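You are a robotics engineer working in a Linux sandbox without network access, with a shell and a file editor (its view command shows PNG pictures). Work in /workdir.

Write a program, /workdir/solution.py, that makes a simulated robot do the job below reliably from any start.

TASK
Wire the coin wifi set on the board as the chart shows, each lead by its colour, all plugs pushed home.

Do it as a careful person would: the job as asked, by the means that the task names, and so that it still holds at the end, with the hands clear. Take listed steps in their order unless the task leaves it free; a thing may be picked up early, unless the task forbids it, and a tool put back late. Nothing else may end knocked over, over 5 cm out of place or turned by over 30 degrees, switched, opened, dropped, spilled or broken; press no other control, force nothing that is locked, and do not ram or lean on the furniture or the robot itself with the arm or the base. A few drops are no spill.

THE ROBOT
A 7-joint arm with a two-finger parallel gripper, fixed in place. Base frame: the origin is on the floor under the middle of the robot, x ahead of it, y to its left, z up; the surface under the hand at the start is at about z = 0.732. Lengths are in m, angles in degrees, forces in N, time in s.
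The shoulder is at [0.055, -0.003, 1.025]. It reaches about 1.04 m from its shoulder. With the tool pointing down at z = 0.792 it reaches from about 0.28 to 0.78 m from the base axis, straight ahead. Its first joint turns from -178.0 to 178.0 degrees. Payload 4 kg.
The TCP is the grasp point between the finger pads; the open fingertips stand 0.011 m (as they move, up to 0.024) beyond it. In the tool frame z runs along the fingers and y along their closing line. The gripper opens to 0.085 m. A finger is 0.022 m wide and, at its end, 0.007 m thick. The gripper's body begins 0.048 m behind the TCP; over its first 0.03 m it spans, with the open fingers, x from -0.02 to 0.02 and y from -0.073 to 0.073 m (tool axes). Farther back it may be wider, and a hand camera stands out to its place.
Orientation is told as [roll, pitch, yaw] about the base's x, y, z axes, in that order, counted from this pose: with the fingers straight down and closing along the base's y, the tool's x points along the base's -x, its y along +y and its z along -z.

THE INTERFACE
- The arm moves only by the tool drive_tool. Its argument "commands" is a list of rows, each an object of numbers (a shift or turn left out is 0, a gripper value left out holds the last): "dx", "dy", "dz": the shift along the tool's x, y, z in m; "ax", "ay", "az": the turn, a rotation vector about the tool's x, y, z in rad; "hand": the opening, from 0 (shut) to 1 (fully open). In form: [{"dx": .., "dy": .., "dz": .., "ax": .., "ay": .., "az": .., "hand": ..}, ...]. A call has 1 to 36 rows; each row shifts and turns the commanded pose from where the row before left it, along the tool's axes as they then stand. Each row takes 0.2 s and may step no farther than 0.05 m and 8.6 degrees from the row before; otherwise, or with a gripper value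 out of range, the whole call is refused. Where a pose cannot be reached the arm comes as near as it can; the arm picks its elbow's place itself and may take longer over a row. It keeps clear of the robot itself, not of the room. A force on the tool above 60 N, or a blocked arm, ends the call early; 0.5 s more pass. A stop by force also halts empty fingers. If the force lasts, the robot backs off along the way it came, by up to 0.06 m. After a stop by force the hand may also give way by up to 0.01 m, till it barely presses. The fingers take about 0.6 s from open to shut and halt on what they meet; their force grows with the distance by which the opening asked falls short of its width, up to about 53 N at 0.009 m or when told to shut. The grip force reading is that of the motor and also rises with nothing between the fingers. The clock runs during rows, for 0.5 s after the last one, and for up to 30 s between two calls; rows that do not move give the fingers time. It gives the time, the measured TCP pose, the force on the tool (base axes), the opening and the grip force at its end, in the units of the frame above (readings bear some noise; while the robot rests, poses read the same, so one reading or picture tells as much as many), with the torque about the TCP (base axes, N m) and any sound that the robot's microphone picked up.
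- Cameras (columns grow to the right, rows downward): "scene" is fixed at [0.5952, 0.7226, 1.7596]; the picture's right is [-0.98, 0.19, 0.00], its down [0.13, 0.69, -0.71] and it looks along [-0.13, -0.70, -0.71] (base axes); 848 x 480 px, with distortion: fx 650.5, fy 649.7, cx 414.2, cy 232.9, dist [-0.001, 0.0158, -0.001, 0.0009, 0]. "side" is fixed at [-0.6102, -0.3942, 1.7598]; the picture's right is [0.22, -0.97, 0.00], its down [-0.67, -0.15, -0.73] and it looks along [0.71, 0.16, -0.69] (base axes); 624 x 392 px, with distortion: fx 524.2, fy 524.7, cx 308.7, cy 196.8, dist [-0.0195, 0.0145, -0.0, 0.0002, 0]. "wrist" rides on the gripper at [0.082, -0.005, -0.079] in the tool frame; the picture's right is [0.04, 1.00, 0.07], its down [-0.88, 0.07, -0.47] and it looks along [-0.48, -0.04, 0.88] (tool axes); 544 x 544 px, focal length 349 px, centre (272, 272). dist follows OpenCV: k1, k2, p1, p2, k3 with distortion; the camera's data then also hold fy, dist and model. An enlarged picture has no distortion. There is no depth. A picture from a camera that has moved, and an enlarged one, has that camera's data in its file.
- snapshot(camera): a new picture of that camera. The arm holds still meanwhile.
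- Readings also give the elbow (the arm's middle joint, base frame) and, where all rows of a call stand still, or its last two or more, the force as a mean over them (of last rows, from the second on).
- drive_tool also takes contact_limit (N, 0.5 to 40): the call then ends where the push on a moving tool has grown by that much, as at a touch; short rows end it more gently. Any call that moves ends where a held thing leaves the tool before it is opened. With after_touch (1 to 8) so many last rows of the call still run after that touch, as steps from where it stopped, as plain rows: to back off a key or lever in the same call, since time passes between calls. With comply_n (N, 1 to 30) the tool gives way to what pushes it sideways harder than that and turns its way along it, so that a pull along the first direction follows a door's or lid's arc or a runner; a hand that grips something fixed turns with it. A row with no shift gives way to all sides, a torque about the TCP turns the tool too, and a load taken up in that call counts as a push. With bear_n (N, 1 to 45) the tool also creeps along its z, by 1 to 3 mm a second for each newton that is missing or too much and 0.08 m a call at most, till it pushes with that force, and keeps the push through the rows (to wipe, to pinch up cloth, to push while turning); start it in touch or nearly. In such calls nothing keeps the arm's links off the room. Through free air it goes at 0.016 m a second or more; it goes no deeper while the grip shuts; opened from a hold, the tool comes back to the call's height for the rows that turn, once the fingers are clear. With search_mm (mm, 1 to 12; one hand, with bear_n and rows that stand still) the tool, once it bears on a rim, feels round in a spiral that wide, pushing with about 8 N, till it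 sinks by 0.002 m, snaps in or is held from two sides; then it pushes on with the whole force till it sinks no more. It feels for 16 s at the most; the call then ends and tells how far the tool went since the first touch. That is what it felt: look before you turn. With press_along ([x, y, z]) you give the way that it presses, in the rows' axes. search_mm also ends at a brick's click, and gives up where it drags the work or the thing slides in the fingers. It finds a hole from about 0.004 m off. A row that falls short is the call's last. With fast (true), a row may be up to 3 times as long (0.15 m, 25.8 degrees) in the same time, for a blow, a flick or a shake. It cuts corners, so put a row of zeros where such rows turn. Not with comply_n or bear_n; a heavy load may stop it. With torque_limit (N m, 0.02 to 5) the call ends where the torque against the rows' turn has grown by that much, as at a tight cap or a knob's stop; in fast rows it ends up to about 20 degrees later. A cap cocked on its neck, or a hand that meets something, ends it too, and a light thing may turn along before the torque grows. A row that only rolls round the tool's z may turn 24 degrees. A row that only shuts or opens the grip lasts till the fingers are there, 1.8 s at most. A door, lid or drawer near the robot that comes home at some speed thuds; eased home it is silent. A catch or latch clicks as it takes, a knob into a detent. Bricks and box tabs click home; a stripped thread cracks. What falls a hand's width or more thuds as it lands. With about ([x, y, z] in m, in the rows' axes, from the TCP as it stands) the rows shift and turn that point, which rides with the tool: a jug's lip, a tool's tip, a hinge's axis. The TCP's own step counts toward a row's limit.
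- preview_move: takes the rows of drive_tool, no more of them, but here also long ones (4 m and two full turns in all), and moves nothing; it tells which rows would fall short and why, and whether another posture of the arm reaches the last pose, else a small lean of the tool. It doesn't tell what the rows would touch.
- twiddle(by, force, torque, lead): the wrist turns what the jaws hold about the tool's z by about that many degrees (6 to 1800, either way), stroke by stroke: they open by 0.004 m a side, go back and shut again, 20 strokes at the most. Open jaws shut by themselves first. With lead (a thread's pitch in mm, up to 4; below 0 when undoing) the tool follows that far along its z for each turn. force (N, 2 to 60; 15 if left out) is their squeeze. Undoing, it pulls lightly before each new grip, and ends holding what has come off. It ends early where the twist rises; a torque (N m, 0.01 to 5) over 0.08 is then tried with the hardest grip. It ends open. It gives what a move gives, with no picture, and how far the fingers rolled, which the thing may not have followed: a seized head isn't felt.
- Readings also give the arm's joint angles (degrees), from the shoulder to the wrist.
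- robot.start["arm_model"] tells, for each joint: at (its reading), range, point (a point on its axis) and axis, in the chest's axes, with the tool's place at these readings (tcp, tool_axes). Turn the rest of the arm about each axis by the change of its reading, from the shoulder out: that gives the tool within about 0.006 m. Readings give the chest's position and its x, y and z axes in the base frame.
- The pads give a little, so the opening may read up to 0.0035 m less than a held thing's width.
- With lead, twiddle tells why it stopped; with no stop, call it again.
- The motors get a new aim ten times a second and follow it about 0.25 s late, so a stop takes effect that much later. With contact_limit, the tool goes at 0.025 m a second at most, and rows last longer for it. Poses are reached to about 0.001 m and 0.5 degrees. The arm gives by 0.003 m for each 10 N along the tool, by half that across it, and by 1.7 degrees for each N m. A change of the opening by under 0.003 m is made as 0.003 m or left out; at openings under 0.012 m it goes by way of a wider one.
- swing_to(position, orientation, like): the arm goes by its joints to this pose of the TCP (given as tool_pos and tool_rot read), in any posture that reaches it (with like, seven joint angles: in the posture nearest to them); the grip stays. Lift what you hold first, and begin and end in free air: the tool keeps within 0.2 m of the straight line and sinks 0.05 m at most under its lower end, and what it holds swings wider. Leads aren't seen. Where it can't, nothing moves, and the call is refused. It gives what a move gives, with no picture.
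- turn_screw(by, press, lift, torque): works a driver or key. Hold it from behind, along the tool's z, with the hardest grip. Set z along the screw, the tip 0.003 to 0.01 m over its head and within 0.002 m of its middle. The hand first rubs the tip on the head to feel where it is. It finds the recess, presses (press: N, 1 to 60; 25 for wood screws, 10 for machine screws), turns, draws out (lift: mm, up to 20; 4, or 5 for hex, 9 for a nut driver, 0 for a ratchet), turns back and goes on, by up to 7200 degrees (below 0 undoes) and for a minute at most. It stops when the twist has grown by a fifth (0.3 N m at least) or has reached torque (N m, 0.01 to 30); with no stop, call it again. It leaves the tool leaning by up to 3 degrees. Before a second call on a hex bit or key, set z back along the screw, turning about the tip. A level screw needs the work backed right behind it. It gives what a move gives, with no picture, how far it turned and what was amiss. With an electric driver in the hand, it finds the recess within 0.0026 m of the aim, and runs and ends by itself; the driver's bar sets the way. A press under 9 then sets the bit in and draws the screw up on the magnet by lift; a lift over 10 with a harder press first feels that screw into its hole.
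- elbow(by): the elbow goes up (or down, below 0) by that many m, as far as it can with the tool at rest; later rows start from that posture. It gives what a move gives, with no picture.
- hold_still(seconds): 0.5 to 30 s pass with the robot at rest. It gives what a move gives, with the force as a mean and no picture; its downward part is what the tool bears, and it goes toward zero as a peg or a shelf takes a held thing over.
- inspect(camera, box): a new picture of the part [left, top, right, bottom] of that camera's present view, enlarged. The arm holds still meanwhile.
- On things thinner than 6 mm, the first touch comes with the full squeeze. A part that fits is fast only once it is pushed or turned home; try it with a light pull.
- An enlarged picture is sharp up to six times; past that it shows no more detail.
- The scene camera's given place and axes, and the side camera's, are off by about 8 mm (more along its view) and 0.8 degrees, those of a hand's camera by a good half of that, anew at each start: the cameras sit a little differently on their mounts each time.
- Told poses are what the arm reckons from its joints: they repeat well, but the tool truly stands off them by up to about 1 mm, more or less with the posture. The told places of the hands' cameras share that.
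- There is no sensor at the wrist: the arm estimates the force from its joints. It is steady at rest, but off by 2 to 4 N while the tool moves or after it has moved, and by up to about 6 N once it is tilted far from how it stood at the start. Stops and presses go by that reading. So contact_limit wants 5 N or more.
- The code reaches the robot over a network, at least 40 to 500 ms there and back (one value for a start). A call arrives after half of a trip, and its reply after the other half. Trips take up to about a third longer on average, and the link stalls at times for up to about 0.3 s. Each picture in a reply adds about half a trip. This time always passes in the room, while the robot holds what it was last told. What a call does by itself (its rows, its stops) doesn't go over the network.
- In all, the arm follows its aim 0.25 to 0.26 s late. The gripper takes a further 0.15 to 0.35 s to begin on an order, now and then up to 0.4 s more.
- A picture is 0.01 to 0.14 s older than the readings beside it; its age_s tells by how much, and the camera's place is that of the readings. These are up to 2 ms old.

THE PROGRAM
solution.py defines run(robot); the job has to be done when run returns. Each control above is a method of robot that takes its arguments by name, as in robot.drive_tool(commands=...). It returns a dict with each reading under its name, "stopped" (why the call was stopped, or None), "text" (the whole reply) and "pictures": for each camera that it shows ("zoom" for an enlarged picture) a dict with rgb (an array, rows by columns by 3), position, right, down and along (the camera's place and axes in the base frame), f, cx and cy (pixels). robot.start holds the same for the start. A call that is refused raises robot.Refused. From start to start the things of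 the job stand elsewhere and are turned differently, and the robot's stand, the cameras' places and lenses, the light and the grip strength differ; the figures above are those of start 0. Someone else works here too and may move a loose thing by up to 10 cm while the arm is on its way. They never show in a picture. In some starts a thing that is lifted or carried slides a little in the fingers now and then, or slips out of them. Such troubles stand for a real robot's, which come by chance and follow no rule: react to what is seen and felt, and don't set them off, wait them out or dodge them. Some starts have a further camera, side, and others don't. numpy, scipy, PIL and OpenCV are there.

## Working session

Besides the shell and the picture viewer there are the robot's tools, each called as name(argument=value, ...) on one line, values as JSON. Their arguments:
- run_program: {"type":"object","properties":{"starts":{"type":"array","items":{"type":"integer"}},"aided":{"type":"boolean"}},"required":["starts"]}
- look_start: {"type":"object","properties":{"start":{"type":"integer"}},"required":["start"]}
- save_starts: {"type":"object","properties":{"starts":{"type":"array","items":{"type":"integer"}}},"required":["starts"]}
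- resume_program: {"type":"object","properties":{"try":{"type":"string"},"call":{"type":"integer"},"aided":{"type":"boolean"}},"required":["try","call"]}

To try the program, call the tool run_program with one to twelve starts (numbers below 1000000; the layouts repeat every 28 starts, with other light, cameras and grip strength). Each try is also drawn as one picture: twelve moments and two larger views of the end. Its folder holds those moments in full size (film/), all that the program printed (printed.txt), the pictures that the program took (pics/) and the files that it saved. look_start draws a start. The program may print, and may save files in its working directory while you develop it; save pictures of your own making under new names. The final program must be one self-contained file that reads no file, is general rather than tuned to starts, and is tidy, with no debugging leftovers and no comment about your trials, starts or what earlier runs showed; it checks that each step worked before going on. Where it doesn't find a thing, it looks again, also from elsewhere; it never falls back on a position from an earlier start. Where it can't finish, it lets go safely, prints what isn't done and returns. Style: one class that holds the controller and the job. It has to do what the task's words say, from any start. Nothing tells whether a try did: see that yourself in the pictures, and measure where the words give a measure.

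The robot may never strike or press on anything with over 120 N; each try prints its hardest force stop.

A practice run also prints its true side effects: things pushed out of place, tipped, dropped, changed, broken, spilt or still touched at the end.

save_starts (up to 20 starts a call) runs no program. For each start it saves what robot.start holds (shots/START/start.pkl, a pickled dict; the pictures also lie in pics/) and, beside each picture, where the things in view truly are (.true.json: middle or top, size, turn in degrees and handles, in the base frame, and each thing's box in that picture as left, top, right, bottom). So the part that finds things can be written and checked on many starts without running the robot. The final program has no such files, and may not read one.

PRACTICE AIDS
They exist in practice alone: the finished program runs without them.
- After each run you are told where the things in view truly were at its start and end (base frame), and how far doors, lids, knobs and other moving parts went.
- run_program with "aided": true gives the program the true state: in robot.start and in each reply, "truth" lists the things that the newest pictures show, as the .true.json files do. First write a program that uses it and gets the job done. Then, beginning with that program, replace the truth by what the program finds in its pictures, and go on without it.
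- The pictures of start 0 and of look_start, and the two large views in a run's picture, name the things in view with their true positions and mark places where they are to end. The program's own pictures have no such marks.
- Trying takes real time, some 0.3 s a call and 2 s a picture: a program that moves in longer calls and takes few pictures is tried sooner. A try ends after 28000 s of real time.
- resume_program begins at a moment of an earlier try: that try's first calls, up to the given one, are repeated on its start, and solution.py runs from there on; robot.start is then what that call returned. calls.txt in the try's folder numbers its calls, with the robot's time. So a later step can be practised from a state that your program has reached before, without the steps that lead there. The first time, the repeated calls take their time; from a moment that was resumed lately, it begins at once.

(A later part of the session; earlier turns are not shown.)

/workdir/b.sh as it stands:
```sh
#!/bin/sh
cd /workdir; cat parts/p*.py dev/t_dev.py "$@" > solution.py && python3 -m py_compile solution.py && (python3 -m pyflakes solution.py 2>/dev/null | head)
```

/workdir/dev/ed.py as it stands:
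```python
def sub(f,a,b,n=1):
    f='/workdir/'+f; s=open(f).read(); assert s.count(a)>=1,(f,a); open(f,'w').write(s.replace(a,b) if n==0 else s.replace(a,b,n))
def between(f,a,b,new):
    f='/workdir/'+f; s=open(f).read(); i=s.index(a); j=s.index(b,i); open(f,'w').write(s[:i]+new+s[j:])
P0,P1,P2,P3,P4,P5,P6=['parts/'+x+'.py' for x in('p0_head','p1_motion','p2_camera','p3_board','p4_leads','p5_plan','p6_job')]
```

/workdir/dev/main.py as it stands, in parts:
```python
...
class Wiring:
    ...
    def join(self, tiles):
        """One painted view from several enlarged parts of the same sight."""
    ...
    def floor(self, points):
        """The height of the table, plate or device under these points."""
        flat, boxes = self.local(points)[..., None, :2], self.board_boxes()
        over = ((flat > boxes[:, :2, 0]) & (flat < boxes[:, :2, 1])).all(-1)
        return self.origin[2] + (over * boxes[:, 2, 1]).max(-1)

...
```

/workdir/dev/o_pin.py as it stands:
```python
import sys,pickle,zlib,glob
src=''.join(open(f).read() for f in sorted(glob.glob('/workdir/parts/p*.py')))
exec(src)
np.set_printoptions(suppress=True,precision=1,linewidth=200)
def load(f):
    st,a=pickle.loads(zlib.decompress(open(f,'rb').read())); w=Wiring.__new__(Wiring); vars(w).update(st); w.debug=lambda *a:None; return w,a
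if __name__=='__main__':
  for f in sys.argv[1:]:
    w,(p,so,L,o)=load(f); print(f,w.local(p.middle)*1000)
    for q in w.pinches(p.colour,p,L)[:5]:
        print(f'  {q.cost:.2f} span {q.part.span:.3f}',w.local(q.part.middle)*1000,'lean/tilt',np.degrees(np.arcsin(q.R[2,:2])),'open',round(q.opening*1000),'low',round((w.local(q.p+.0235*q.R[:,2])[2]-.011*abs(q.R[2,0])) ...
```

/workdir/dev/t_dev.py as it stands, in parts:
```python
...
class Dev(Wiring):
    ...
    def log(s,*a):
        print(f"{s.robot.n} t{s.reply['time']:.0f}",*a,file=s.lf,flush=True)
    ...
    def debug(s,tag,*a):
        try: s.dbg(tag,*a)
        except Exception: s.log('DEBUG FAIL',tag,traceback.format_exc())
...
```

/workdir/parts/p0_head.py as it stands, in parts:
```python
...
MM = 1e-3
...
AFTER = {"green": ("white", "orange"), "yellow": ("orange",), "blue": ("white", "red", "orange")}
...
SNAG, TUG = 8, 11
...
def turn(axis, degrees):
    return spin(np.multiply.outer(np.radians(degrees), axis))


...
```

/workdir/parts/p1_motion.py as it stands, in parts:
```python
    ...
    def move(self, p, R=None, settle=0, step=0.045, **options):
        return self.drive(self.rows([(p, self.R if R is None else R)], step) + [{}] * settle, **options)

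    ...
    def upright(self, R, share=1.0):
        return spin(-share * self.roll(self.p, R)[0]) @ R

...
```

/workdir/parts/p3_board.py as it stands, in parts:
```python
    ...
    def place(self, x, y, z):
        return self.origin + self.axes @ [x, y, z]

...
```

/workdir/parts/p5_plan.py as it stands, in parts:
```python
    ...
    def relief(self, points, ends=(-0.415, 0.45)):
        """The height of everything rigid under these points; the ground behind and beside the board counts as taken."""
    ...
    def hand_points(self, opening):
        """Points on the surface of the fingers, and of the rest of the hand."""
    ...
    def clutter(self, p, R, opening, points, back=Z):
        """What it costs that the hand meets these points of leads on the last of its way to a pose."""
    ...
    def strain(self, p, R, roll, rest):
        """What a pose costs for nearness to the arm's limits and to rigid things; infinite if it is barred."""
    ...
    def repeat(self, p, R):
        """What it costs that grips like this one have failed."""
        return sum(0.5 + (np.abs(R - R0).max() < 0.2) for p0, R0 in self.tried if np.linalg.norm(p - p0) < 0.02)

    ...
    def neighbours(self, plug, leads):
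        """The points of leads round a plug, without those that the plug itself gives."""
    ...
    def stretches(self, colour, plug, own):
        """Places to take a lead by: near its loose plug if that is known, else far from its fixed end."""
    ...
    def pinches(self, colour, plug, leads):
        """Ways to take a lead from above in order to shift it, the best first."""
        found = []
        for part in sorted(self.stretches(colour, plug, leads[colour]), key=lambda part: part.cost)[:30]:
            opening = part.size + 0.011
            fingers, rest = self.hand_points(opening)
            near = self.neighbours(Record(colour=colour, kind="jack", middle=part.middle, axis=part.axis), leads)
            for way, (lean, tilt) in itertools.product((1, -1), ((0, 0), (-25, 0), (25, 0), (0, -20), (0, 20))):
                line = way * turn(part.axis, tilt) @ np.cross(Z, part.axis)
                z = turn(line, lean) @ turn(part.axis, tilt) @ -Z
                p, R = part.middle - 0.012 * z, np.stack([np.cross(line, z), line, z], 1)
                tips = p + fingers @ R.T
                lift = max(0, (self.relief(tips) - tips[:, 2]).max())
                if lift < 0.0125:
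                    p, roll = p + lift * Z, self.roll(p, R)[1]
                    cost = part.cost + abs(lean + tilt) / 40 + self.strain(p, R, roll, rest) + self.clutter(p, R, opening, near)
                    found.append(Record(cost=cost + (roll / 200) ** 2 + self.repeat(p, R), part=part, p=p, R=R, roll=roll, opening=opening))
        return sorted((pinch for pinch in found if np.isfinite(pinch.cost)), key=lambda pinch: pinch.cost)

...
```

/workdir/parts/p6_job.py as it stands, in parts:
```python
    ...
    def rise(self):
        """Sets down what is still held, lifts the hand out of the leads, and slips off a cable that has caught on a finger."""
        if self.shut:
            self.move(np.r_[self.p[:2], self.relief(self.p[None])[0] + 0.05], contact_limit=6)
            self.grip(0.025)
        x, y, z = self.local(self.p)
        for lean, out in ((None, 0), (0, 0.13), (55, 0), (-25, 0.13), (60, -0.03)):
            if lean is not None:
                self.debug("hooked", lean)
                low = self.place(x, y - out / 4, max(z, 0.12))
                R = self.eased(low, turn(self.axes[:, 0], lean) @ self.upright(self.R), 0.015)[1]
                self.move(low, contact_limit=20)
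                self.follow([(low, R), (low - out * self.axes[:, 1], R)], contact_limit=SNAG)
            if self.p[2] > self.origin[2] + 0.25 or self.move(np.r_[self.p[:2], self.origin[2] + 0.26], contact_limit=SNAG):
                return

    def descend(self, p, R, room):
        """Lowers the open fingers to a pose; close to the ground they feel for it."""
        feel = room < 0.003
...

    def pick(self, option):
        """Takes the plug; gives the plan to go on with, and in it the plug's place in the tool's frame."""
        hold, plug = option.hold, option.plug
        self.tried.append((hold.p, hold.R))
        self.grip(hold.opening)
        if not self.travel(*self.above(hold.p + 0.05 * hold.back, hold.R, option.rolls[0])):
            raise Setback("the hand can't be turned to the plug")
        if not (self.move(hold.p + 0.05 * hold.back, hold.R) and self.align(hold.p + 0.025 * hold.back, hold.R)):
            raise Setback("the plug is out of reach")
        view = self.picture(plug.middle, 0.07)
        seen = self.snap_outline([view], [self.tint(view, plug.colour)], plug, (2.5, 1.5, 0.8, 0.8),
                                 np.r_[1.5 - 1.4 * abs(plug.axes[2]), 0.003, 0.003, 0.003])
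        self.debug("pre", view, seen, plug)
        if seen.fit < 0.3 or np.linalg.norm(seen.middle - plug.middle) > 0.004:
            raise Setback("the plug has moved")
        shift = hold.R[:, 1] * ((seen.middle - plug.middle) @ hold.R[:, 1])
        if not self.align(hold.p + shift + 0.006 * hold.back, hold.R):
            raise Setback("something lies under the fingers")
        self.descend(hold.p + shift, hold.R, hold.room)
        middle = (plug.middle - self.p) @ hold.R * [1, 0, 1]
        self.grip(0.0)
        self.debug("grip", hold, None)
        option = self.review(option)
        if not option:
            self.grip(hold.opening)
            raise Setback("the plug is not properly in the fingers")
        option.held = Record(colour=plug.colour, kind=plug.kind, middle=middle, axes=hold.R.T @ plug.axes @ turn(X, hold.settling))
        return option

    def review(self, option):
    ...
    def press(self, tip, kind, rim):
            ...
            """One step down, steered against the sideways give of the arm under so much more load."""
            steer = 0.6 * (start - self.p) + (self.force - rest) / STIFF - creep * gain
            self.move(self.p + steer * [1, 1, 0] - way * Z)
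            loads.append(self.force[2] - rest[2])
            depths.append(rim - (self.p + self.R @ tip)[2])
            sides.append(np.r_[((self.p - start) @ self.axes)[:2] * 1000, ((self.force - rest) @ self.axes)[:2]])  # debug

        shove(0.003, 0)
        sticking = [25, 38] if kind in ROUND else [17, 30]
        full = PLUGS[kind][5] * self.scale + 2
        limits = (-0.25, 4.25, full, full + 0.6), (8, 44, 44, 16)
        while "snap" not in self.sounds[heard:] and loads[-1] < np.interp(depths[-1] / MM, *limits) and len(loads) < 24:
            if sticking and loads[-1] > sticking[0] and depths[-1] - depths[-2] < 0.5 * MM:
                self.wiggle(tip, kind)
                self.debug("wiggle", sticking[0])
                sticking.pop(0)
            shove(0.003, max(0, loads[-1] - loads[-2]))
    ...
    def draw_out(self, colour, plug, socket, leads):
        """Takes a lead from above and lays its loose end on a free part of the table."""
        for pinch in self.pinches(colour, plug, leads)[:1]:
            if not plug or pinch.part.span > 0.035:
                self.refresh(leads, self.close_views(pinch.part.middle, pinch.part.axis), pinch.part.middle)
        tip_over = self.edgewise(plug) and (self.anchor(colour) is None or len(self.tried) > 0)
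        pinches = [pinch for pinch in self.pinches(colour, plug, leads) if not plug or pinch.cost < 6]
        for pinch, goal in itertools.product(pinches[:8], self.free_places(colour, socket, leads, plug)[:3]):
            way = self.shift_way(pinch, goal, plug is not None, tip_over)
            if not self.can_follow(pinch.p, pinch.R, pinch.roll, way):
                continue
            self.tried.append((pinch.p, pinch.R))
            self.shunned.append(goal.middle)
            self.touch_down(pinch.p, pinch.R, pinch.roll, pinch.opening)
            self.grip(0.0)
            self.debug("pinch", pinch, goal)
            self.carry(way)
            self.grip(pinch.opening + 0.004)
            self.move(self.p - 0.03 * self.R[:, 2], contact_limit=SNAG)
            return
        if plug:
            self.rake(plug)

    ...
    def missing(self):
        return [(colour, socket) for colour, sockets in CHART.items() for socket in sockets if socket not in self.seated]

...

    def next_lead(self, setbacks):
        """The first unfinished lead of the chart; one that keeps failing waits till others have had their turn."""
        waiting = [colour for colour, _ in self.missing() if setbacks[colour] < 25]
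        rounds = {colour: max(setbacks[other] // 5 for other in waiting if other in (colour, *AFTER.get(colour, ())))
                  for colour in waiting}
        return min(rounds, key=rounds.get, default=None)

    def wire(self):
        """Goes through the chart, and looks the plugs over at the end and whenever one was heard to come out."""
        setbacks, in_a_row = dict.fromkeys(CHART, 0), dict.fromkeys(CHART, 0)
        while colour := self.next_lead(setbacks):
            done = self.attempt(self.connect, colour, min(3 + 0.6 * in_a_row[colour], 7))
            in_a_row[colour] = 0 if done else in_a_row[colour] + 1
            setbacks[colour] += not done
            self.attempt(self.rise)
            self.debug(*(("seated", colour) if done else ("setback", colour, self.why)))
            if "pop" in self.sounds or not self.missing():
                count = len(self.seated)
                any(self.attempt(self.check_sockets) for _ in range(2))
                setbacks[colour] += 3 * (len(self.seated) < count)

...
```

```bash
cd /workdir && python3 - <<'E'
import glob,re
rows=[]
for f in sorted(glob.glob('runs/01[57]_*/log.txt')+glob.glob('runs/020_*/log.txt')):
    cur=None
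    for l in open(f):
        w=l.split()
        if len(w)<3: continue
        if w[2]=='board': sc=float(re.search(r'\] \S+ (\S+)',l).group(1))
        if w[2]=='measure': kind=w[4]; roll=re.search(r'roll (\S+)',l).group(1); pitch=re.search(r'pitch (\S+)',l).group(1)
        if w[2]=='grip': cur=dict(f=f[5:16],n=w[0],kind=kind,roll=roll,pitch=pitch,w=float(w[4]),gap=float(w[6]),k=0,wig=0,sc=sc,fz=l.split('[')[-1].strip(']\n').split()[-1])
        if cur:
            if w[2]=='hand': cur['w2']=float(w[5])
            if w[2]=='press': cur['k']+=1
            if w[2]=='wiggle': cur['wig']+=1
            if w[2]=='rolled': cur['rolled']=round(float(w[3]))
            if w[2] in('SEATED','SETBACK'): cur['end']=' '.join(w[2:3]+w[-2:]); rows.append(cur); cur=None
print(len(rows))
for r in rows:
    if r['k']>1 or 'SETB' in r['end'] or (abs(r['w']-r['gap'])>0.6 and r['w']>r['gap']): print(' '.join(f'{k}={v:.2f}' if k=='sc' else f'{k}={v}' for k,v in r.items()).replace('f=0',''))
E
```

```text
362
15_start1/ n=165 kind=usb-c roll=8 pitch=-34 w=12.0 gap=11.7 k=5 wig=1 sc=0.96 fz=-0.2 w2=12.0 end=SEATED SEATED white
15_start1/ n=342 kind=barrel roll=5 pitch=-22 w=0.0 gap=10.6 k=0 wig=0 sc=0.96 fz=3.7 end=SETBACK the fingers
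15_start1/ n=391 kind=barrel roll=4 pitch=-22 w=0.0 gap=10.6 k=0 wig=0 sc=0.96 fz=8.2 end=SETBACK the fingers
15_start12 n=100 kind=usb-a roll=-3 pitch=-3 w=17.6 gap=15.7 k=0 wig=0 sc=1.00 fz=-0.6 end=SETBACK the fingers
15_start12 n=206 kind=usb-c roll=-7 pitch=-35 w=13.1 gap=12.2 k=5 wig=1 sc=1.00 fz=-0.2 w2=13.1 end=SEATED SEATED white
15_start15 n=1029 kind=rj45 roll=75 pitch=-13 w=18.5 gap=12.0 k=0 wig=0 sc=1.00 fz=0. end=SETBACK the fingers
15_start2/ n=243 kind=usb-c roll=-9 pitch=-15 w=0.0 gap=11.6 k=0 wig=0 sc=0.95 fz=12.2 end=SETBACK the fingers
15_start2/ n=292 kind=usb-c roll=5 pitch=-17 w=0.0 gap=11.6 k=0 wig=0 sc=0.95 fz=0.3 end=SETBACK the fingers
15_start2/ n=339 kind=usb-c roll=4 pitch=-4 w=0.0 gap=11.6 k=0 wig=0 sc=0.95 fz=4.8 end=SETBACK the fingers
15_start2/ n=1053 kind=rj45 roll=-2 pitch=1 w=14.5 gap=14.3 k=4 wig=1 sc=0.95 fz=-0.6 w2=14.0 end=SEATED SEATED yellow
15_start20 n=168 kind=usb-c roll=-33 pitch=-1 w=13.6 gap=13.7 k=1 wig=0 sc=0.95 fz=0.8 w2=13.6 end=SETBACK go in
15_start20 n=365 kind=barrel roll=10 pitch=-1 w=10.0 gap=10.4 k=2 wig=0 sc=0.95 fz=2.9 w2=10.0 end=SEATED SEATED orange
15_start20 n=727 kind=rj45 roll=51 pitch=-37 w=17.6 gap=18.1 k=0 wig=0 sc=0.95 fz=0.6 end=SETBACK the fingers
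15_start20 n=766 kind=rj45 roll=16 pitch=-48 w=14.0 gap=14.2 k=2 wig=2 sc=0.95 fz=1.2 w2=14.0 end=SEATED SEATED green
15_start20 n=1057 kind=rj45 roll=-1 pitch=-9 w=14.0 gap=14.2 k=0 wig=0 sc=0.95 fz=1.3 end=SETBACK the fingers
15_start6/ n=164 kind=usb-c roll=7 pitch=-32 w=12.4 gap=12.3 k=3 wig=0 sc=1.01 fz=2.6 w2=12.4 end=SEATED SEATED white
15_start6/ n=327 kind=barrel roll=-13 pitch=-1 w=10.8 gap=11.1 k=4 wig=1 sc=1.01 fz=0.1 w2=10.8 end=SEATED SEATED orange
15_start6/ n=423 kind=barrel roll=4 pitch=-17 w=10.8 gap=11.1 k=3 wig=0 sc=1.01 fz=2. w2=10.8 end=SEATED SEATED orange
15_start6/ n=753 kind=rj45 roll=-2 pitch=-25 w=15.2 gap=15.1 k=4 wig=0 sc=1.01 fz=0.8 w2=15.2 end=SEATED SEATED green
15_start6/ n=980 kind=rj45 roll=4 pitch=1 w=15.6 gap=15.1 k=2 wig=1 sc=1.01 fz=9.6 w2=15.2 end=SEATED SEATED yellow
15_start6/ n=1133 kind=rj45 roll=-0 pitch=0 w=14.8 gap=15.1 k=4 wig=0 sc=1.01 fz=3.3 w2=14.8 end=SEATED SEATED blue
15_start7/ n=451 kind=rj45 roll=63 pitch=-21 w=15.2 gap=17.4 k=3 wig=4 sc=0.96 fz=0.6 rolled=90 w2=14.8 end=SETBACK go in
15_start7/ n=571 kind=rj45 roll=54 pitch=-33 w=0.0 gap=11.5 k=0 wig=0 sc=0.96 fz=-1.6 end=SETBACK the fingers
15_start8/ n=575 kind=jack roll=5 pitch=-0 w=9.9 gap=10.1 k=2 wig=0 sc=1.01 fz=-1.7 w2=9.9 end=SEATED SEATED purple
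17_start65 n=158 kind=usb-c roll=-2 pitch=-34 w=12.8 gap=11.7 k=1 wig=1 sc=0.96 fz=-0.8 w2=12.8 end=SEATED SEATED white
17_start66 n=162 kind=usb-c roll=14 pitch=-30 w=14.0 gap=11.9 k=0 wig=0 sc=0.98 fz=0.1 end=SETBACK the fingers
17_start66 n=212 kind=usb-c roll=-11 pitch=-30 w=13.7 gap=11.9 k=0 wig=0 sc=0.98 fz=-0.1 end=SETBACK the fingers
17_start66 n=253 kind=usb-c roll=-11 pitch=-30 w=13.7 gap=11.9 k=0 wig=0 sc=0.98 fz=-0.2 end=SETBACK the fingers
17_start66 n=300 kind=usb-c roll=-20 pitch=-28 w=12.9 gap=11.9 k=1 wig=2 sc=0.98 fz=1.3 w2=12.3 end=SEATED SEATED white
17_start67 n=105 kind=usb-a roll=5 pitch=2 w=16.4 gap=15.7 k=1 wig=1 sc=1.00 fz=0.9 w2=16.0 end=SEATED SEATED white
17_start67 n=598 kind=rj45 roll=74 pitch=-16 w=12.0 gap=12.0 k=0 wig=0 sc=1.00 fz=1. end=SETBACK the way
17_start69 n=594 kind=rj45 roll=-30 pitch=-8 w=16.8 gap=16.9 k=12 wig=5 sc=0.96 fz=-0.4 rolled=-15 w2=16.4 end=SETBACK go in
17_start69 n=1070 kind=rj45 roll=-32 pitch=-16 w=14.3 gap=14.4 k=2 wig=0 sc=0.96 fz=2.3 w2=14.3 end=SEATED SEATED yellow
17_start70 n=99 kind=usb-a roll=1 pitch=-0 w=16.0 gap=15.7 k=2 wig=0 sc=1.00 fz=1.3 w2=15.7 end=SEATED SEATED white
17_start70 n=845 kind=rj45 roll=2 pitch=-16 w=14.4 gap=15.0 k=0 wig=0 sc=1.00 fz=-0.8 w2=14.4 end=SETBACK go in
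17_start70 n=1173 kind=rj45 roll=0 pitch=0 w=14.7 gap=15.0 k=0 wig=0 sc=1.00 fz=-1.9 end=SETBACK the fingers
17_start75 n=392 kind=barrel roll=-2 pitch=-22 w=10.9 gap=11.1 k=2 wig=1 sc=1.01 fz=-1. w2=10.9 end=SETBACK go in
17_start75 n=719 kind=rj45 roll=-18 pitch=-26 w=16.5 gap=15.1 k=0 wig=0 sc=1.01 fz=0. end=SETBACK the fingers
17_start75 n=1012 kind=rj45 roll=2 pitch=-11 w=14.8 gap=15.1 k=1 wig=2 sc=1.01 fz=-0.5 w2=14.8 end=SETBACK go in
17_start75 n=1105 kind=rj45 roll=-1 pitch=-58 w=17.6 gap=17.9 k=12 wig=16 sc=1.01 fz=-1.1 rolled=-16 w2=17.6 end=SETBACK go in
20_start78 n=103 kind=usb-a roll=3 pitch=-0 w=15.7 gap=15.3 k=6 wig=2 sc=0.97 fz=1. w2=15.7 end=SEATED SEATED white
20_start78 n=287 kind=barrel roll=-6 pitch=-1 w=10.4 gap=10.7 k=2 wig=0 sc=0.97 fz=-1. w2=10.4 end=SEATED SEATED red
20_start78 n=364 kind=barrel roll=-1 pitch=-22 w=10.4 gap=10.7 k=2 wig=0 sc=0.97 fz=1.1 w2=10.4 end=SEATED SEATED red
20_start78 n=448 kind=barrel roll=1 pitch=1 w=10.4 gap=10.7 k=3 wig=0 sc=0.97 fz=1.2 w2=10.4 end=SEATED SEATED orange
20_start79 n=101 kind=usb-a roll=-34 pitch=-1 w=15.1 gap=17.3 k=3 wig=2 sc=0.97 fz=-0.4 rolled=34 w2=15.1 end=SEATED SEATED white
20_start79 n=705 kind=jack roll=1 pitch=-28 w=9.6 gap=9.7 k=4 wig=0 sc=0.97 fz=0. w2=9.6 end=SEATED SEATED purple
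20_start79 n=790 kind=rj45 roll=-4 pitch=-4 w=14.5 gap=14.5 k=2 wig=0 sc=0.97 fz=1.6 w2=14.5 end=SEATED SEATED yellow
20_start80 n=103 kind=usb-a roll=8 pitch=-2 w=16.0 gap=15.2 k=1 wig=2 sc=0.97 fz=3.7 w2=15.6 end=SEATED SEATED white
20_start88 n=100 kind=usb-a roll=-3 pitch=0 w=14.8 gap=14.8 k=0 wig=0 sc=0.94 fz=0.3 end=SETBACK the way
20_start88 n=215 kind=usb-c roll=7 pitch=-30 w=12.6 gap=11.5 k=2 wig=1 sc=0.94 fz=7.3 w2=12.6 end=SETBACK go in
20_start88 n=319 kind=usb-c roll=3 pitch=-76 w=10.4 gap=13.3 k=0 wig=0 sc=0.94 fz=6.3 end=SETBACK the way
20_start88 n=1178 kind=usb-c roll=-51 pitch=-7 w=13.7 gap=13.6 k=1 wig=0 sc=0.94 fz=0.4 w2=13.7 end=SETBACK go in
20_start88 n=1345 kind=usb-c roll=-58 pitch=-13 w=12.9 gap=13.0 k=0 wig=0 sc=0.94 fz=-0.1 rolled=-15 end=SETBACK the fingers
20_start88 n=1397 kind=usb-c roll=58 pitch=-13 w=13.7 gap=13.6 k=4 wig=2 sc=0.94 fz=-0.2 w2=13.7 end=SEATED SEATED white
20_start88 n=1866 kind=rj45 roll=35 pitch=-1 w=17.8 gap=18.1 k=4 wig=1 sc=0.94 fz=2.1 w2=17.8 end=SEATED SEATED blue
```

```bash
cd /workdir/dev && python3 - <<'E'
from ed import *
between(P5,'        found = []\n        for part in sorted(self.stretches','        return sorted((pinch for pinch in found','''        found, parts = [], sorted(self.stretches(colour, plug, leads[colour]), key=lambda part: part.cost)[:30]
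        for part, (margin, extra) in itertools.product(parts, ((0.011, 0.0), (0.006, 0.6))):
            opening = part.size + margin
            fingers, rest = self.hand_points(opening)
            near = self.neighbours(Record(colour=colour, kind="jack", middle=part.middle, axis=part.axis), leads)
            low_enough = max(part.middle[2] + 0.3 * part.size - 0.0027, self.floor(part.middle) + MM)
            for way, (lean, tilt) in itertools.product((1, -1), ((0, 0), (-25, 0), (25, 0), (0, -20), (0, 20))):
                line = way * turn(part.axis, tilt) @ np.cross(Z, part.axis)
                z = turn(line, lean) @ turn(part.axis, tilt) @ -Z
                p, R = part.middle - 0.012 * z, np.stack([np.cross(line, z), line, z], 1)
                tips = p + fingers @ R.T
                p = p + max(0, (self.relief(tips) - tips[:, 2]).max()) * Z
                if p[2] + 0.0235 * z[2] - 0.011 * abs(R[2, 0]) < low_enough:
                    roll = self.roll(p, R)[1]
                    cost = part.cost + extra + abs(lean + tilt) / 40 + (roll / 200) ** 2 + self.repeat(p, R)
                    cost += self.strain(p, R, roll, rest) + self.clutter(p, R, opening, near)
                    found.append(Record(cost=cost, part=part, p=p, R=R, roll=roll, opening=opening))
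''')
sub(P6,'if seen.fit < 0.3 or np','if seen.fit < np.clip(0.75 - plug.fit, 0.16, 0.3) or np')
sub(P6,'''        option.held = Record(colour=plug.colour, kind=plug.kind, middle=middle, axes=hold.R.T @ plug.axes @ turn(X, hold.settling))
''','''        option.held = Record(colour=plug.colour, kind=plug.kind, middle=middle, axes=hold.R.T @ plug.axes @ turn(X, hold.settling))
        self.loosen()
''')
sub(P6,'''    def pick(self, option):''','''    def loosen(self):
        """Lifts what was just taken a little, firmly enough to free it if it is wedged."""
        self.move(self.p + 0.015 * Z, step=0.005, contact_limit=2 * TUG)

    def pick(self, option):''')
sub(P6,'''            self.debug("pinch", pinch, goal)
''','''            self.debug("pinch", pinch, goal)
            self.loosen()
''')
sub(P6,'else [17, 30]','else [17, 25, 33]')
sub(P6,'''contact_limit=SNAG):
                return

    def descend''','''contact_limit=SNAG):
                return
        self.move(self.place(x, y, 0.26), self.upright(self.R), contact_limit=35)

    def descend''')
between(P6,'    def next_lead(','    def wire(','''    def next_lead(self, setbacks, in_a_row):
        """The first unfinished lead of the chart; one that keeps failing waits till others have had their turn."""
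        waiting = [colour for colour, _ in self.missing() if setbacks[colour] < 25]
        rounds = {colour: max(in_a_row[other] // 7 for other in waiting if other in (colour, *AFTER.get(colour, ())))
                  for colour in waiting}
        return min(rounds, key=rounds.get, default=None)

''')
sub(P6,'self.next_lead(setbacks):','self.next_lead(setbacks, in_a_row):')
E
cd ..; python3 dev/o_pin.py runs/020_start80/0902_plan.pkz runs/020_start80/0911_plan.pkz runs/020_start79/0993_plan.pkz runs/020_start79/1063_plan.pkz runs/020_start81/0547_plan.pkz runs/020_start88/1226_plan.pkz; cat parts/p3_board.py
```

```text
runs/020_start80/0902_plan.pkz [340.4 -83.8   6.3]
  6.29 span 0.137 [203.6 -95.9   3.1] lean/tilt [25.  0.] open 15 low -0.0
  6.47 span 0.137 [203.6 -95.9   3.1] lean/tilt [-25.   0.] open 15 low -0.0
  6.89 span 0.137 [203.6 -95.9   3.1] lean/tilt [25.  0.] open 10 low -0.0
  7.07 span 0.137 [203.6 -95.9   3.1] lean/tilt [-25.   0.] open 10 low -0.0
runs/020_start80/0911_plan.pkz [-108.   -88.2    6.3]
  1.47 span 0.026 [-82.  -88.    6.4] lean/tilt [ 0. 20.] open 11 low 4.1
  1.54 span 0.026 [-82.  -88.    6.4] lean/tilt [  0. -20.] open 11 low 4.1
  1.92 span 0.026 [-82.  -88.    6.4] lean/tilt [25.  0.] open 11 low 4.9
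  1.98 span 0.026 [-82.  -88.    6.4] lean/tilt [-25.   0.] open 11 low 4.9
runs/020_start79/0993_plan.pkz [-154.9  -81.6    5.8]
  1.68 span 0.079 [-77.5 -97.2   2.6] lean/tilt [0. 0.] open 15 low 0.0
  1.72 span 0.081 [-75.7 -97.6   2.6] lean/tilt [0. 0.] open 15 low 0.0
  1.77 span 0.079 [-77.5 -97.2   2.6] lean/tilt [-0.  0.] open 15 low 0.0
  1.83 span 0.081 [-75.7 -97.6   2.6] lean/tilt [-0.  0.] open 15 low 0.0
  2.15 span 0.066 [-90.6 -95.6   2.6] lean/tilt [25.  0.] open 15 low -0.0
runs/020_start79/1063_plan.pkz [ 135.9 -171.5    8.5]
  0.02 span 0.035 [ 152.3 -140.2    6. ] lean/tilt [0. 0.] open 15 low 0.0
  0.12 span 0.032 [ 151.  -144.     5.6] lean/tilt [0. 0.] open 15 low 0.0
  0.18 span 0.040 [ 155.2 -136.2    9.2] lean/tilt [0. 0.] open 15 low 0.0
  0.20 span 0.026 [ 147.9 -148.4    8.6] lean/tilt [0. 0.] open 16 low 0.0
  0.30 span 0.000 [ 135.9 -171.5    8.5] lean/tilt [0. 0.] open 24 low 0.0
runs/020_start81/0547_plan.pkz [143.3 -93.    8. ]
  0.88 span 0.000 [143.3 -93.    8. ] lean/tilt [ 0. 20.] open 23 low 7.9
  1.18 span 0.000 [143.3 -93.    8. ] lean/tilt [  0. -20.] open 23 low 7.9
  1.21 span 0.066 [100.8 -57.9  44.4] lean/tilt [0. 0.] open 15 low 37.7
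  1.22 span 0.066 [ 99.7 -57.4  42.6] lean/tilt [0. 0.] open 15 low 37.7
  1.35 span 0.066 [ 99.7 -57.4  42.6] lean/tilt [-0.  0.] open 15 low 37.7
runs/020_start88/1226_plan.pkz [-123.5  -76.6    6.8]
  1.29 span 0.041 [-82.9 -73.2  13.9] lean/tilt [  0. -20.] open 15 low 11.5
  1.37 span 0.041 [-82.9 -73.2  13.9] lean/tilt [-0. 20.] open 15 low 11.5
  1.86 span 0.041 [-82.9 -73.2  13.9] lean/tilt [  0. -20.] open 10 low 12.3
  1.94 span 0.041 [-82.9 -73.2  13.9] lean/tilt [-0. 20.] open 10 low 12.3
  2.78 span 0.099 [-91.5 -57.8  98.1] lean/tilt [-0.  0.] open 15 low 86.6

    # ------------------------------------------------------------------ the board

    def outline_contrast(self, views, pose):
        """How well the edges of the six device tops show for the board at (x, y, heading, scale)."""
        along = np.linspace(-0.45, 0.45, 7)[:, None]
        points = np.array([[[x, 0, h] + (along * np.cross(out, Z) + out / 2) * [w, d, 0] * pose[3] + side * 4 * out
                            for x, w, d, h in DEVICES.values() for out in (X, -X, Y, -Y)] for side in (-1, 1)])
        points = [pose[0], pose[1], TABLE_HEIGHT] + points * MM @ turn(Z, pose[2]).T
        total = 0.0
        for view in views:
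            colours, inside = self.sample(view.rgb, self.project(view, points))
            step = np.diff(np.log(colours + 15.0), axis=0)[0] * inside.all(0)[..., None]
            total += np.minimum(np.linalg.norm(step.mean(1), axis=-1), 0.9).sum()
        return total

    def spot_board(self, views):
        """The board's rough pose, from the blue controller and the row of boxes beside it."""
        grid = np.stack(np.meshgrid(np.arange(-0.4, 1, 0.004), np.arange(-1, 1, 0.004), TABLE_HEIGHT + 0.04), -1)[:, :, 0]
        poses = []
        for view in views:
            colours = self.sample(view.rgb, self.project(view, grid))[0].astype(float)
            blueness = (colours[..., 2] - colours[..., 0]) / (colours.sum(-1) + 20)
            for level in (0.15, 0.24):
                mask = cv2.morphologyEx((blueness > level).astype(np.uint8), cv2.MORPH_CLOSE, np.ones((5, 5)))
                count, labels = cv2.connectedComponents(cv2.morphologyEx(mask, cv2.MORPH_OPEN, np.ones((5, 5))))
                for blob in (grid[labels == k] for k in range(1, count)):
                    x, y, _ = blob.mean(0)
                    new = all(np.hypot(x - pose[0], y - pose[1]) > 0.004 for pose in poses)
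                    if new and 300 < len(blob) < 2500 and 0.4 < np.hypot(x, y) < 0.9:
                        poses += [np.array([x, y, np.degrees(np.arctan2(y, x)) + a, 1]) for a in range(-130, -49, 2)]
        poses.sort(key=lambda pose: -self.outline_contrast(views, pose))
        spread = np.vstack([np.zeros(4), np.diag([0.012, 0.012, 1.7, -0.02])])
        fits = [minimize(lambda q: -self.outline_contrast(views, q), pose, method="Nelder-Mead",
                         options=dict(initial_simplex=pose + spread, maxfev=150)) for pose in poses[:4]]
        if not fits:
            return False
        x, y, yaw, self.scale = min(fits, key=lambda fit: fit.fun).x
        self.origin, self.axes = np.array([x, y, TABLE_HEIGHT]), turn(Z, yaw)
        return True

    def place(self, x, y, z):
        return self.origin + self.axes @ [x, y, z]

    def fit_mount(self, views):
        """Finds how the wrist camera truly sits, so that rays to the same feature meet, and corrects the views."""
        sift = cv2.SIFT_create(700, enable_precise_upscale=True)
        features = [sift.detectAndCompute(cv2.cvtColor(view.rgb, cv2.COLOR_RGB2GRAY), None) for view in views]
        index, sights = [], []
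        for i, j in itertools.combinations(range(len(views)), 2):
            if 0.03 < np.linalg.norm(views[i].eye - views[j].eye) < 0.33 and min(len(features[k][0]) for k in (i, j)) > 2:
                for best, second in cv2.BFMatcher().knnMatch(features[i][1], features[j][1], k=2):
                    if best.distance < 0.7 * second.distance:
                        index.append((i, j))
                        sights.append([self.rays(views[k], features[k][0][n].pt) @ views[k].axes
                                       for k, n in ((i, best.queryIdx), (j, best.trainIdx))])
        index, sights = np.array(index), np.array(sights)
        axes, eyes = np.array([view.axes for view in views]), np.array([view.eye for view in views])

        def meet(mount):
            rays = ((axes @ spin(mount[:3]))[index] @ sights[..., None])[..., 0]
            starts = (eyes + axes @ mount[3:])[index]
            normal, base = np.cross(rays[:, 0], rays[:, 1]), starts[:, 1] - starts[:, 0]
            depth = (np.cross(base, rays[:, 1]) * normal).sum(1) / (normal ** 2).sum(1)
            return (base * unit(normal)).sum(1) / MM, starts[:, 0, 2] + depth * rays[:, 0, 2]

        gap, height = meet(self.mount)
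        keep = (abs(gap) < 15) & (abs(height - TABLE_HEIGHT - 0.05) < 0.1)
        index, sights = index[keep], sights[keep]
        for softness in (1.5, 0.25):
            self.mount = least_squares(lambda m: meet(m)[0], self.mount, loss="cauchy", f_scale=softness, x_scale=MM).x
        for view in views:
            view.eye, view.axes = view.eye + view.axes @ self.mount[3:], view.axes @ spin(self.mount[:3])

    def plan_view(self, view, middle, half, pitch):
        """The picture redrawn as seen from above on the level of a point, in the board's axes."""
        x, y = (np.arange(-round(h / pitch), round(h / pitch) + 1) * pitch for h in half)
        points = middle + x[None, :, None] * self.axes[:, 0] + y[:, None, None] * self.axes[:, 1]
        return np.sqrt(self.sample(view.rgb, self.project(view, points))[0].astype(np.float32))

    @staticmethod
    def box_contrast(image, half_x, half_y, cap):
        """For every pixel, how sharply a box of this size round it stands out on all four sides."""
        total = 0
        for axis, reach, length in ((1, half_x, half_y), (0, half_y, half_x)):
            size = 2 * int(0.75 * length) + 1
            slope = cv2.blur(np.gradient(image, axis=axis), (1, size) if axis else (size, 1))
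            edge = np.log1p(np.linalg.norm(slope, axis=-1) / cap)
            total = total + np.roll(edge, round(reach), axis) + np.roll(edge, -round(reach), axis)
        return total

    def top_level(self, name, views):
        """The height at which the pictures of a device's top agree."""
        x, w, d, h = np.array(DEVICES[name]) * MM

        def agreement(level):
            middle = np.r_[self.place(x, 0, 0)[:2], level]
            tops = [self.plan_view(view, middle, (w / 2 - 0.008, d / 2 - 0.008), 0.6 * MM).sum(-1) for view in views]
            return np.corrcoef([(top - cv2.GaussianBlur(top, (0, 0), 8)).ravel() for top in tops]).sum()

        level = TABLE_HEIGHT + h
        for span, step in ((0.02, 0.002), (0.0018, 0.0002)):
            level = max(level + np.arange(-span, span + step / 2, step), key=agreement)
        return level

    def bezel_map(self, middle, views, reach, pitch):
        """How clearly a socket's frame shows at each place round this point."""
        image = np.mean([self.plan_view(view, middle, (0.013 + reach, 0.012 + reach), pitch) for view in views], 0)
        half = np.array(BEZEL) * MM * self.scale / pitch / 2
        score = self.box_contrast(cv2.GaussianBlur(image, (0, 0), 1.5), *half, 0.03)
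        (row, column), n = np.array(score.shape) // 2, round(reach / pitch)
        return score[row - n:row + n + 1, column - n:column + n + 1]

    def fit_bezel(self, middle, views, reach):
        score = self.bezel_map(middle, views, reach, 0.2 * MM)
        _, peak, _, where = cv2.minMaxLoc(score)
        return middle + self.axes[:, :2] @ (np.array(where) - len(score) // 2) * 0.2 * MM, peak

    def fit_board(self, close):
        """Places the board and every socket from the enlarged pictures of each device."""
        tops = {name: self.top_level(name, views) for name, views in close.items()}
        owners = [socket.split()[0] for socket in SOCKETS]
        middles = np.array([[DEVICES[name][0], 0, 0] for name in owners]) * MM
        offsets = np.array([[x, y, 0] for x, y, _ in SOCKETS.values()]) * MM

        def layout(change):
            """The sockets for a board that is shifted along x and y, turned and sized."""
            local = middles + change[..., None, 3:] * offsets
            local = local + change[..., None, 2:3] * np.cross(Z, local) + change[..., None, :3] * [1, 1, 0]
            return self.origin * [1, 1, 0] + local @ self.axes.T + np.outer([tops[name] for name in owners], Z)

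        self.scale, steps = 0.975, np.arange(-0.015, 0.0151, 0.00125)
        rough = layout(np.array([0, 0, 0, self.scale]))
        maps = [self.bezel_map(point, close[name], 0.024, 0.6 * MM) for point, name in zip(rough, owners)]
        shifts, peaks = np.array(list(itertools.product(steps, steps, 2 * steps))), []
        for size in np.arange(0.93, 1.04, 0.02):
            changes = np.c_[shifts, np.full(len(shifts), size)]
            pixels = (layout(changes) - rough) @ self.axes[:, :2] / (0.6 * MM) + 40
            score = sum(self.sample(image, pixels[:, k])[0] for k, image in enumerate(maps))
            peaks.append((score.max(), changes[score.argmax()].tolist()))
        best = np.array(max(peaks)[1])
        self.scale = best[3]
        found = np.array([self.fit_bezel(point, close[name], 2 * MM)[0] for point, name in zip(layout(best), owners)])
        best = least_squares(lambda q: (layout(q) - found).ravel() / MM, best, loss="soft_l1", f_scale=0.3).x
        agree = np.linalg.norm(found - layout(best), axis=1) < MM
        self.sockets = dict(zip(SOCKETS, np.where(agree[:, None], found, layout(best))))
        table = np.median([tops[name] - DEVICES[name][3] * MM * best[3] for name in DEVICES])
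        self.origin, self.axes, self.scale = np.r_[self.place(*best[:3])[:2], table], self.axes @ spin(best[2] * Z), best[3]
        return agree.sum() >= 10

    def lettering(self, name, views):
        """The points of a device's top that bear pale print."""
        (x0, x1), (y0, y1), (_, top) = self.board_boxes()[list(DEVICES).index(name)]
        grid = np.array([self.place(x, y, top) for x in np.arange(x0, x1, MM) for y in np.arange(y0, y1, MM)])
        level = np.median([self.sample(view.rgb, self.project(view, grid))[0].min(-1) for view in views], 0)
        return grid[level > np.median(level) + 25]

    def find_board(self):
        """Finds the board, calibrates the wrist camera on it and measures the sockets."""
        views = [self.view(picture) for picture in self.robot.start["pictures"].values()]
        self.drive([dict(hand=0.3)])
        for bearing in (None, -25, 15, -65):
            if bearing is None and self.spot_board(views):
                target = self.origin
            else:
                target = turn(Z, bearing or 0) @ [0.65, 0, TABLE_HEIGHT]
            self.look(target, target * [0.8, 0.8, 1] + 0.58 * Z)
            views.append(self.picture())
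            if not self.spot_board(views):
                continue
            self.mount, wide, close = np.zeros(6), [], {name: [] for name in DEVICES}
            for k, pair in enumerate(zip(list(DEVICES)[::2], list(DEVICES)[1::2])):
                x = np.mean([DEVICES[name][0] for name in pair]) * MM
                for side, back in ((-1, 0.03), (0, 0.14), (1, 0.03)):
                    self.look(self.place(x, 0, 0.045), self.place(x + 0.11 * side, -back, 0.33), 30 * side * (-1) ** k)
                    wide.append(self.picture())
                    for name in pair:
                        close[name].append(self.picture(self.place(DEVICES[name][0] * MM, 0, 0.045), 0.17))
            self.fit_mount(wide + sum(close.values(), []))
            if self.spot_board(wide) and self.fit_board(close):
                self.labels = np.vstack([self.lettering(name, close[name]) for name in ("supply", "controller", "injector")])
                return
            views = wide[1::3]
        raise Setback("the board was not found")
```

```bash
cd /workdir && ./b.sh && cat > fin.sh <<'E'
#!/bin/sh
# final clean build
cd /workdir; cat parts/p*.py | grep -v '^ *self\.debug(' | grep -v '# debug$' > "${1:-solution.py}" && python3 -m py_compile "${1:-solution.py}"
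E
chmod +x fin.sh; ./fin.sh /tmp/final.py; grep -n "debug" /tmp/final.py; python3 -m pyflakes /tmp/final.py; wc /tmp/final.py; awk 'length>130' /tmp/final.py | wc -l; awk 'length>120' /tmp/final.py | wc -l
```

```text
 1499 11183 90264 /tmp/final.py
12
46
python3.13: No module named pyflakes
```

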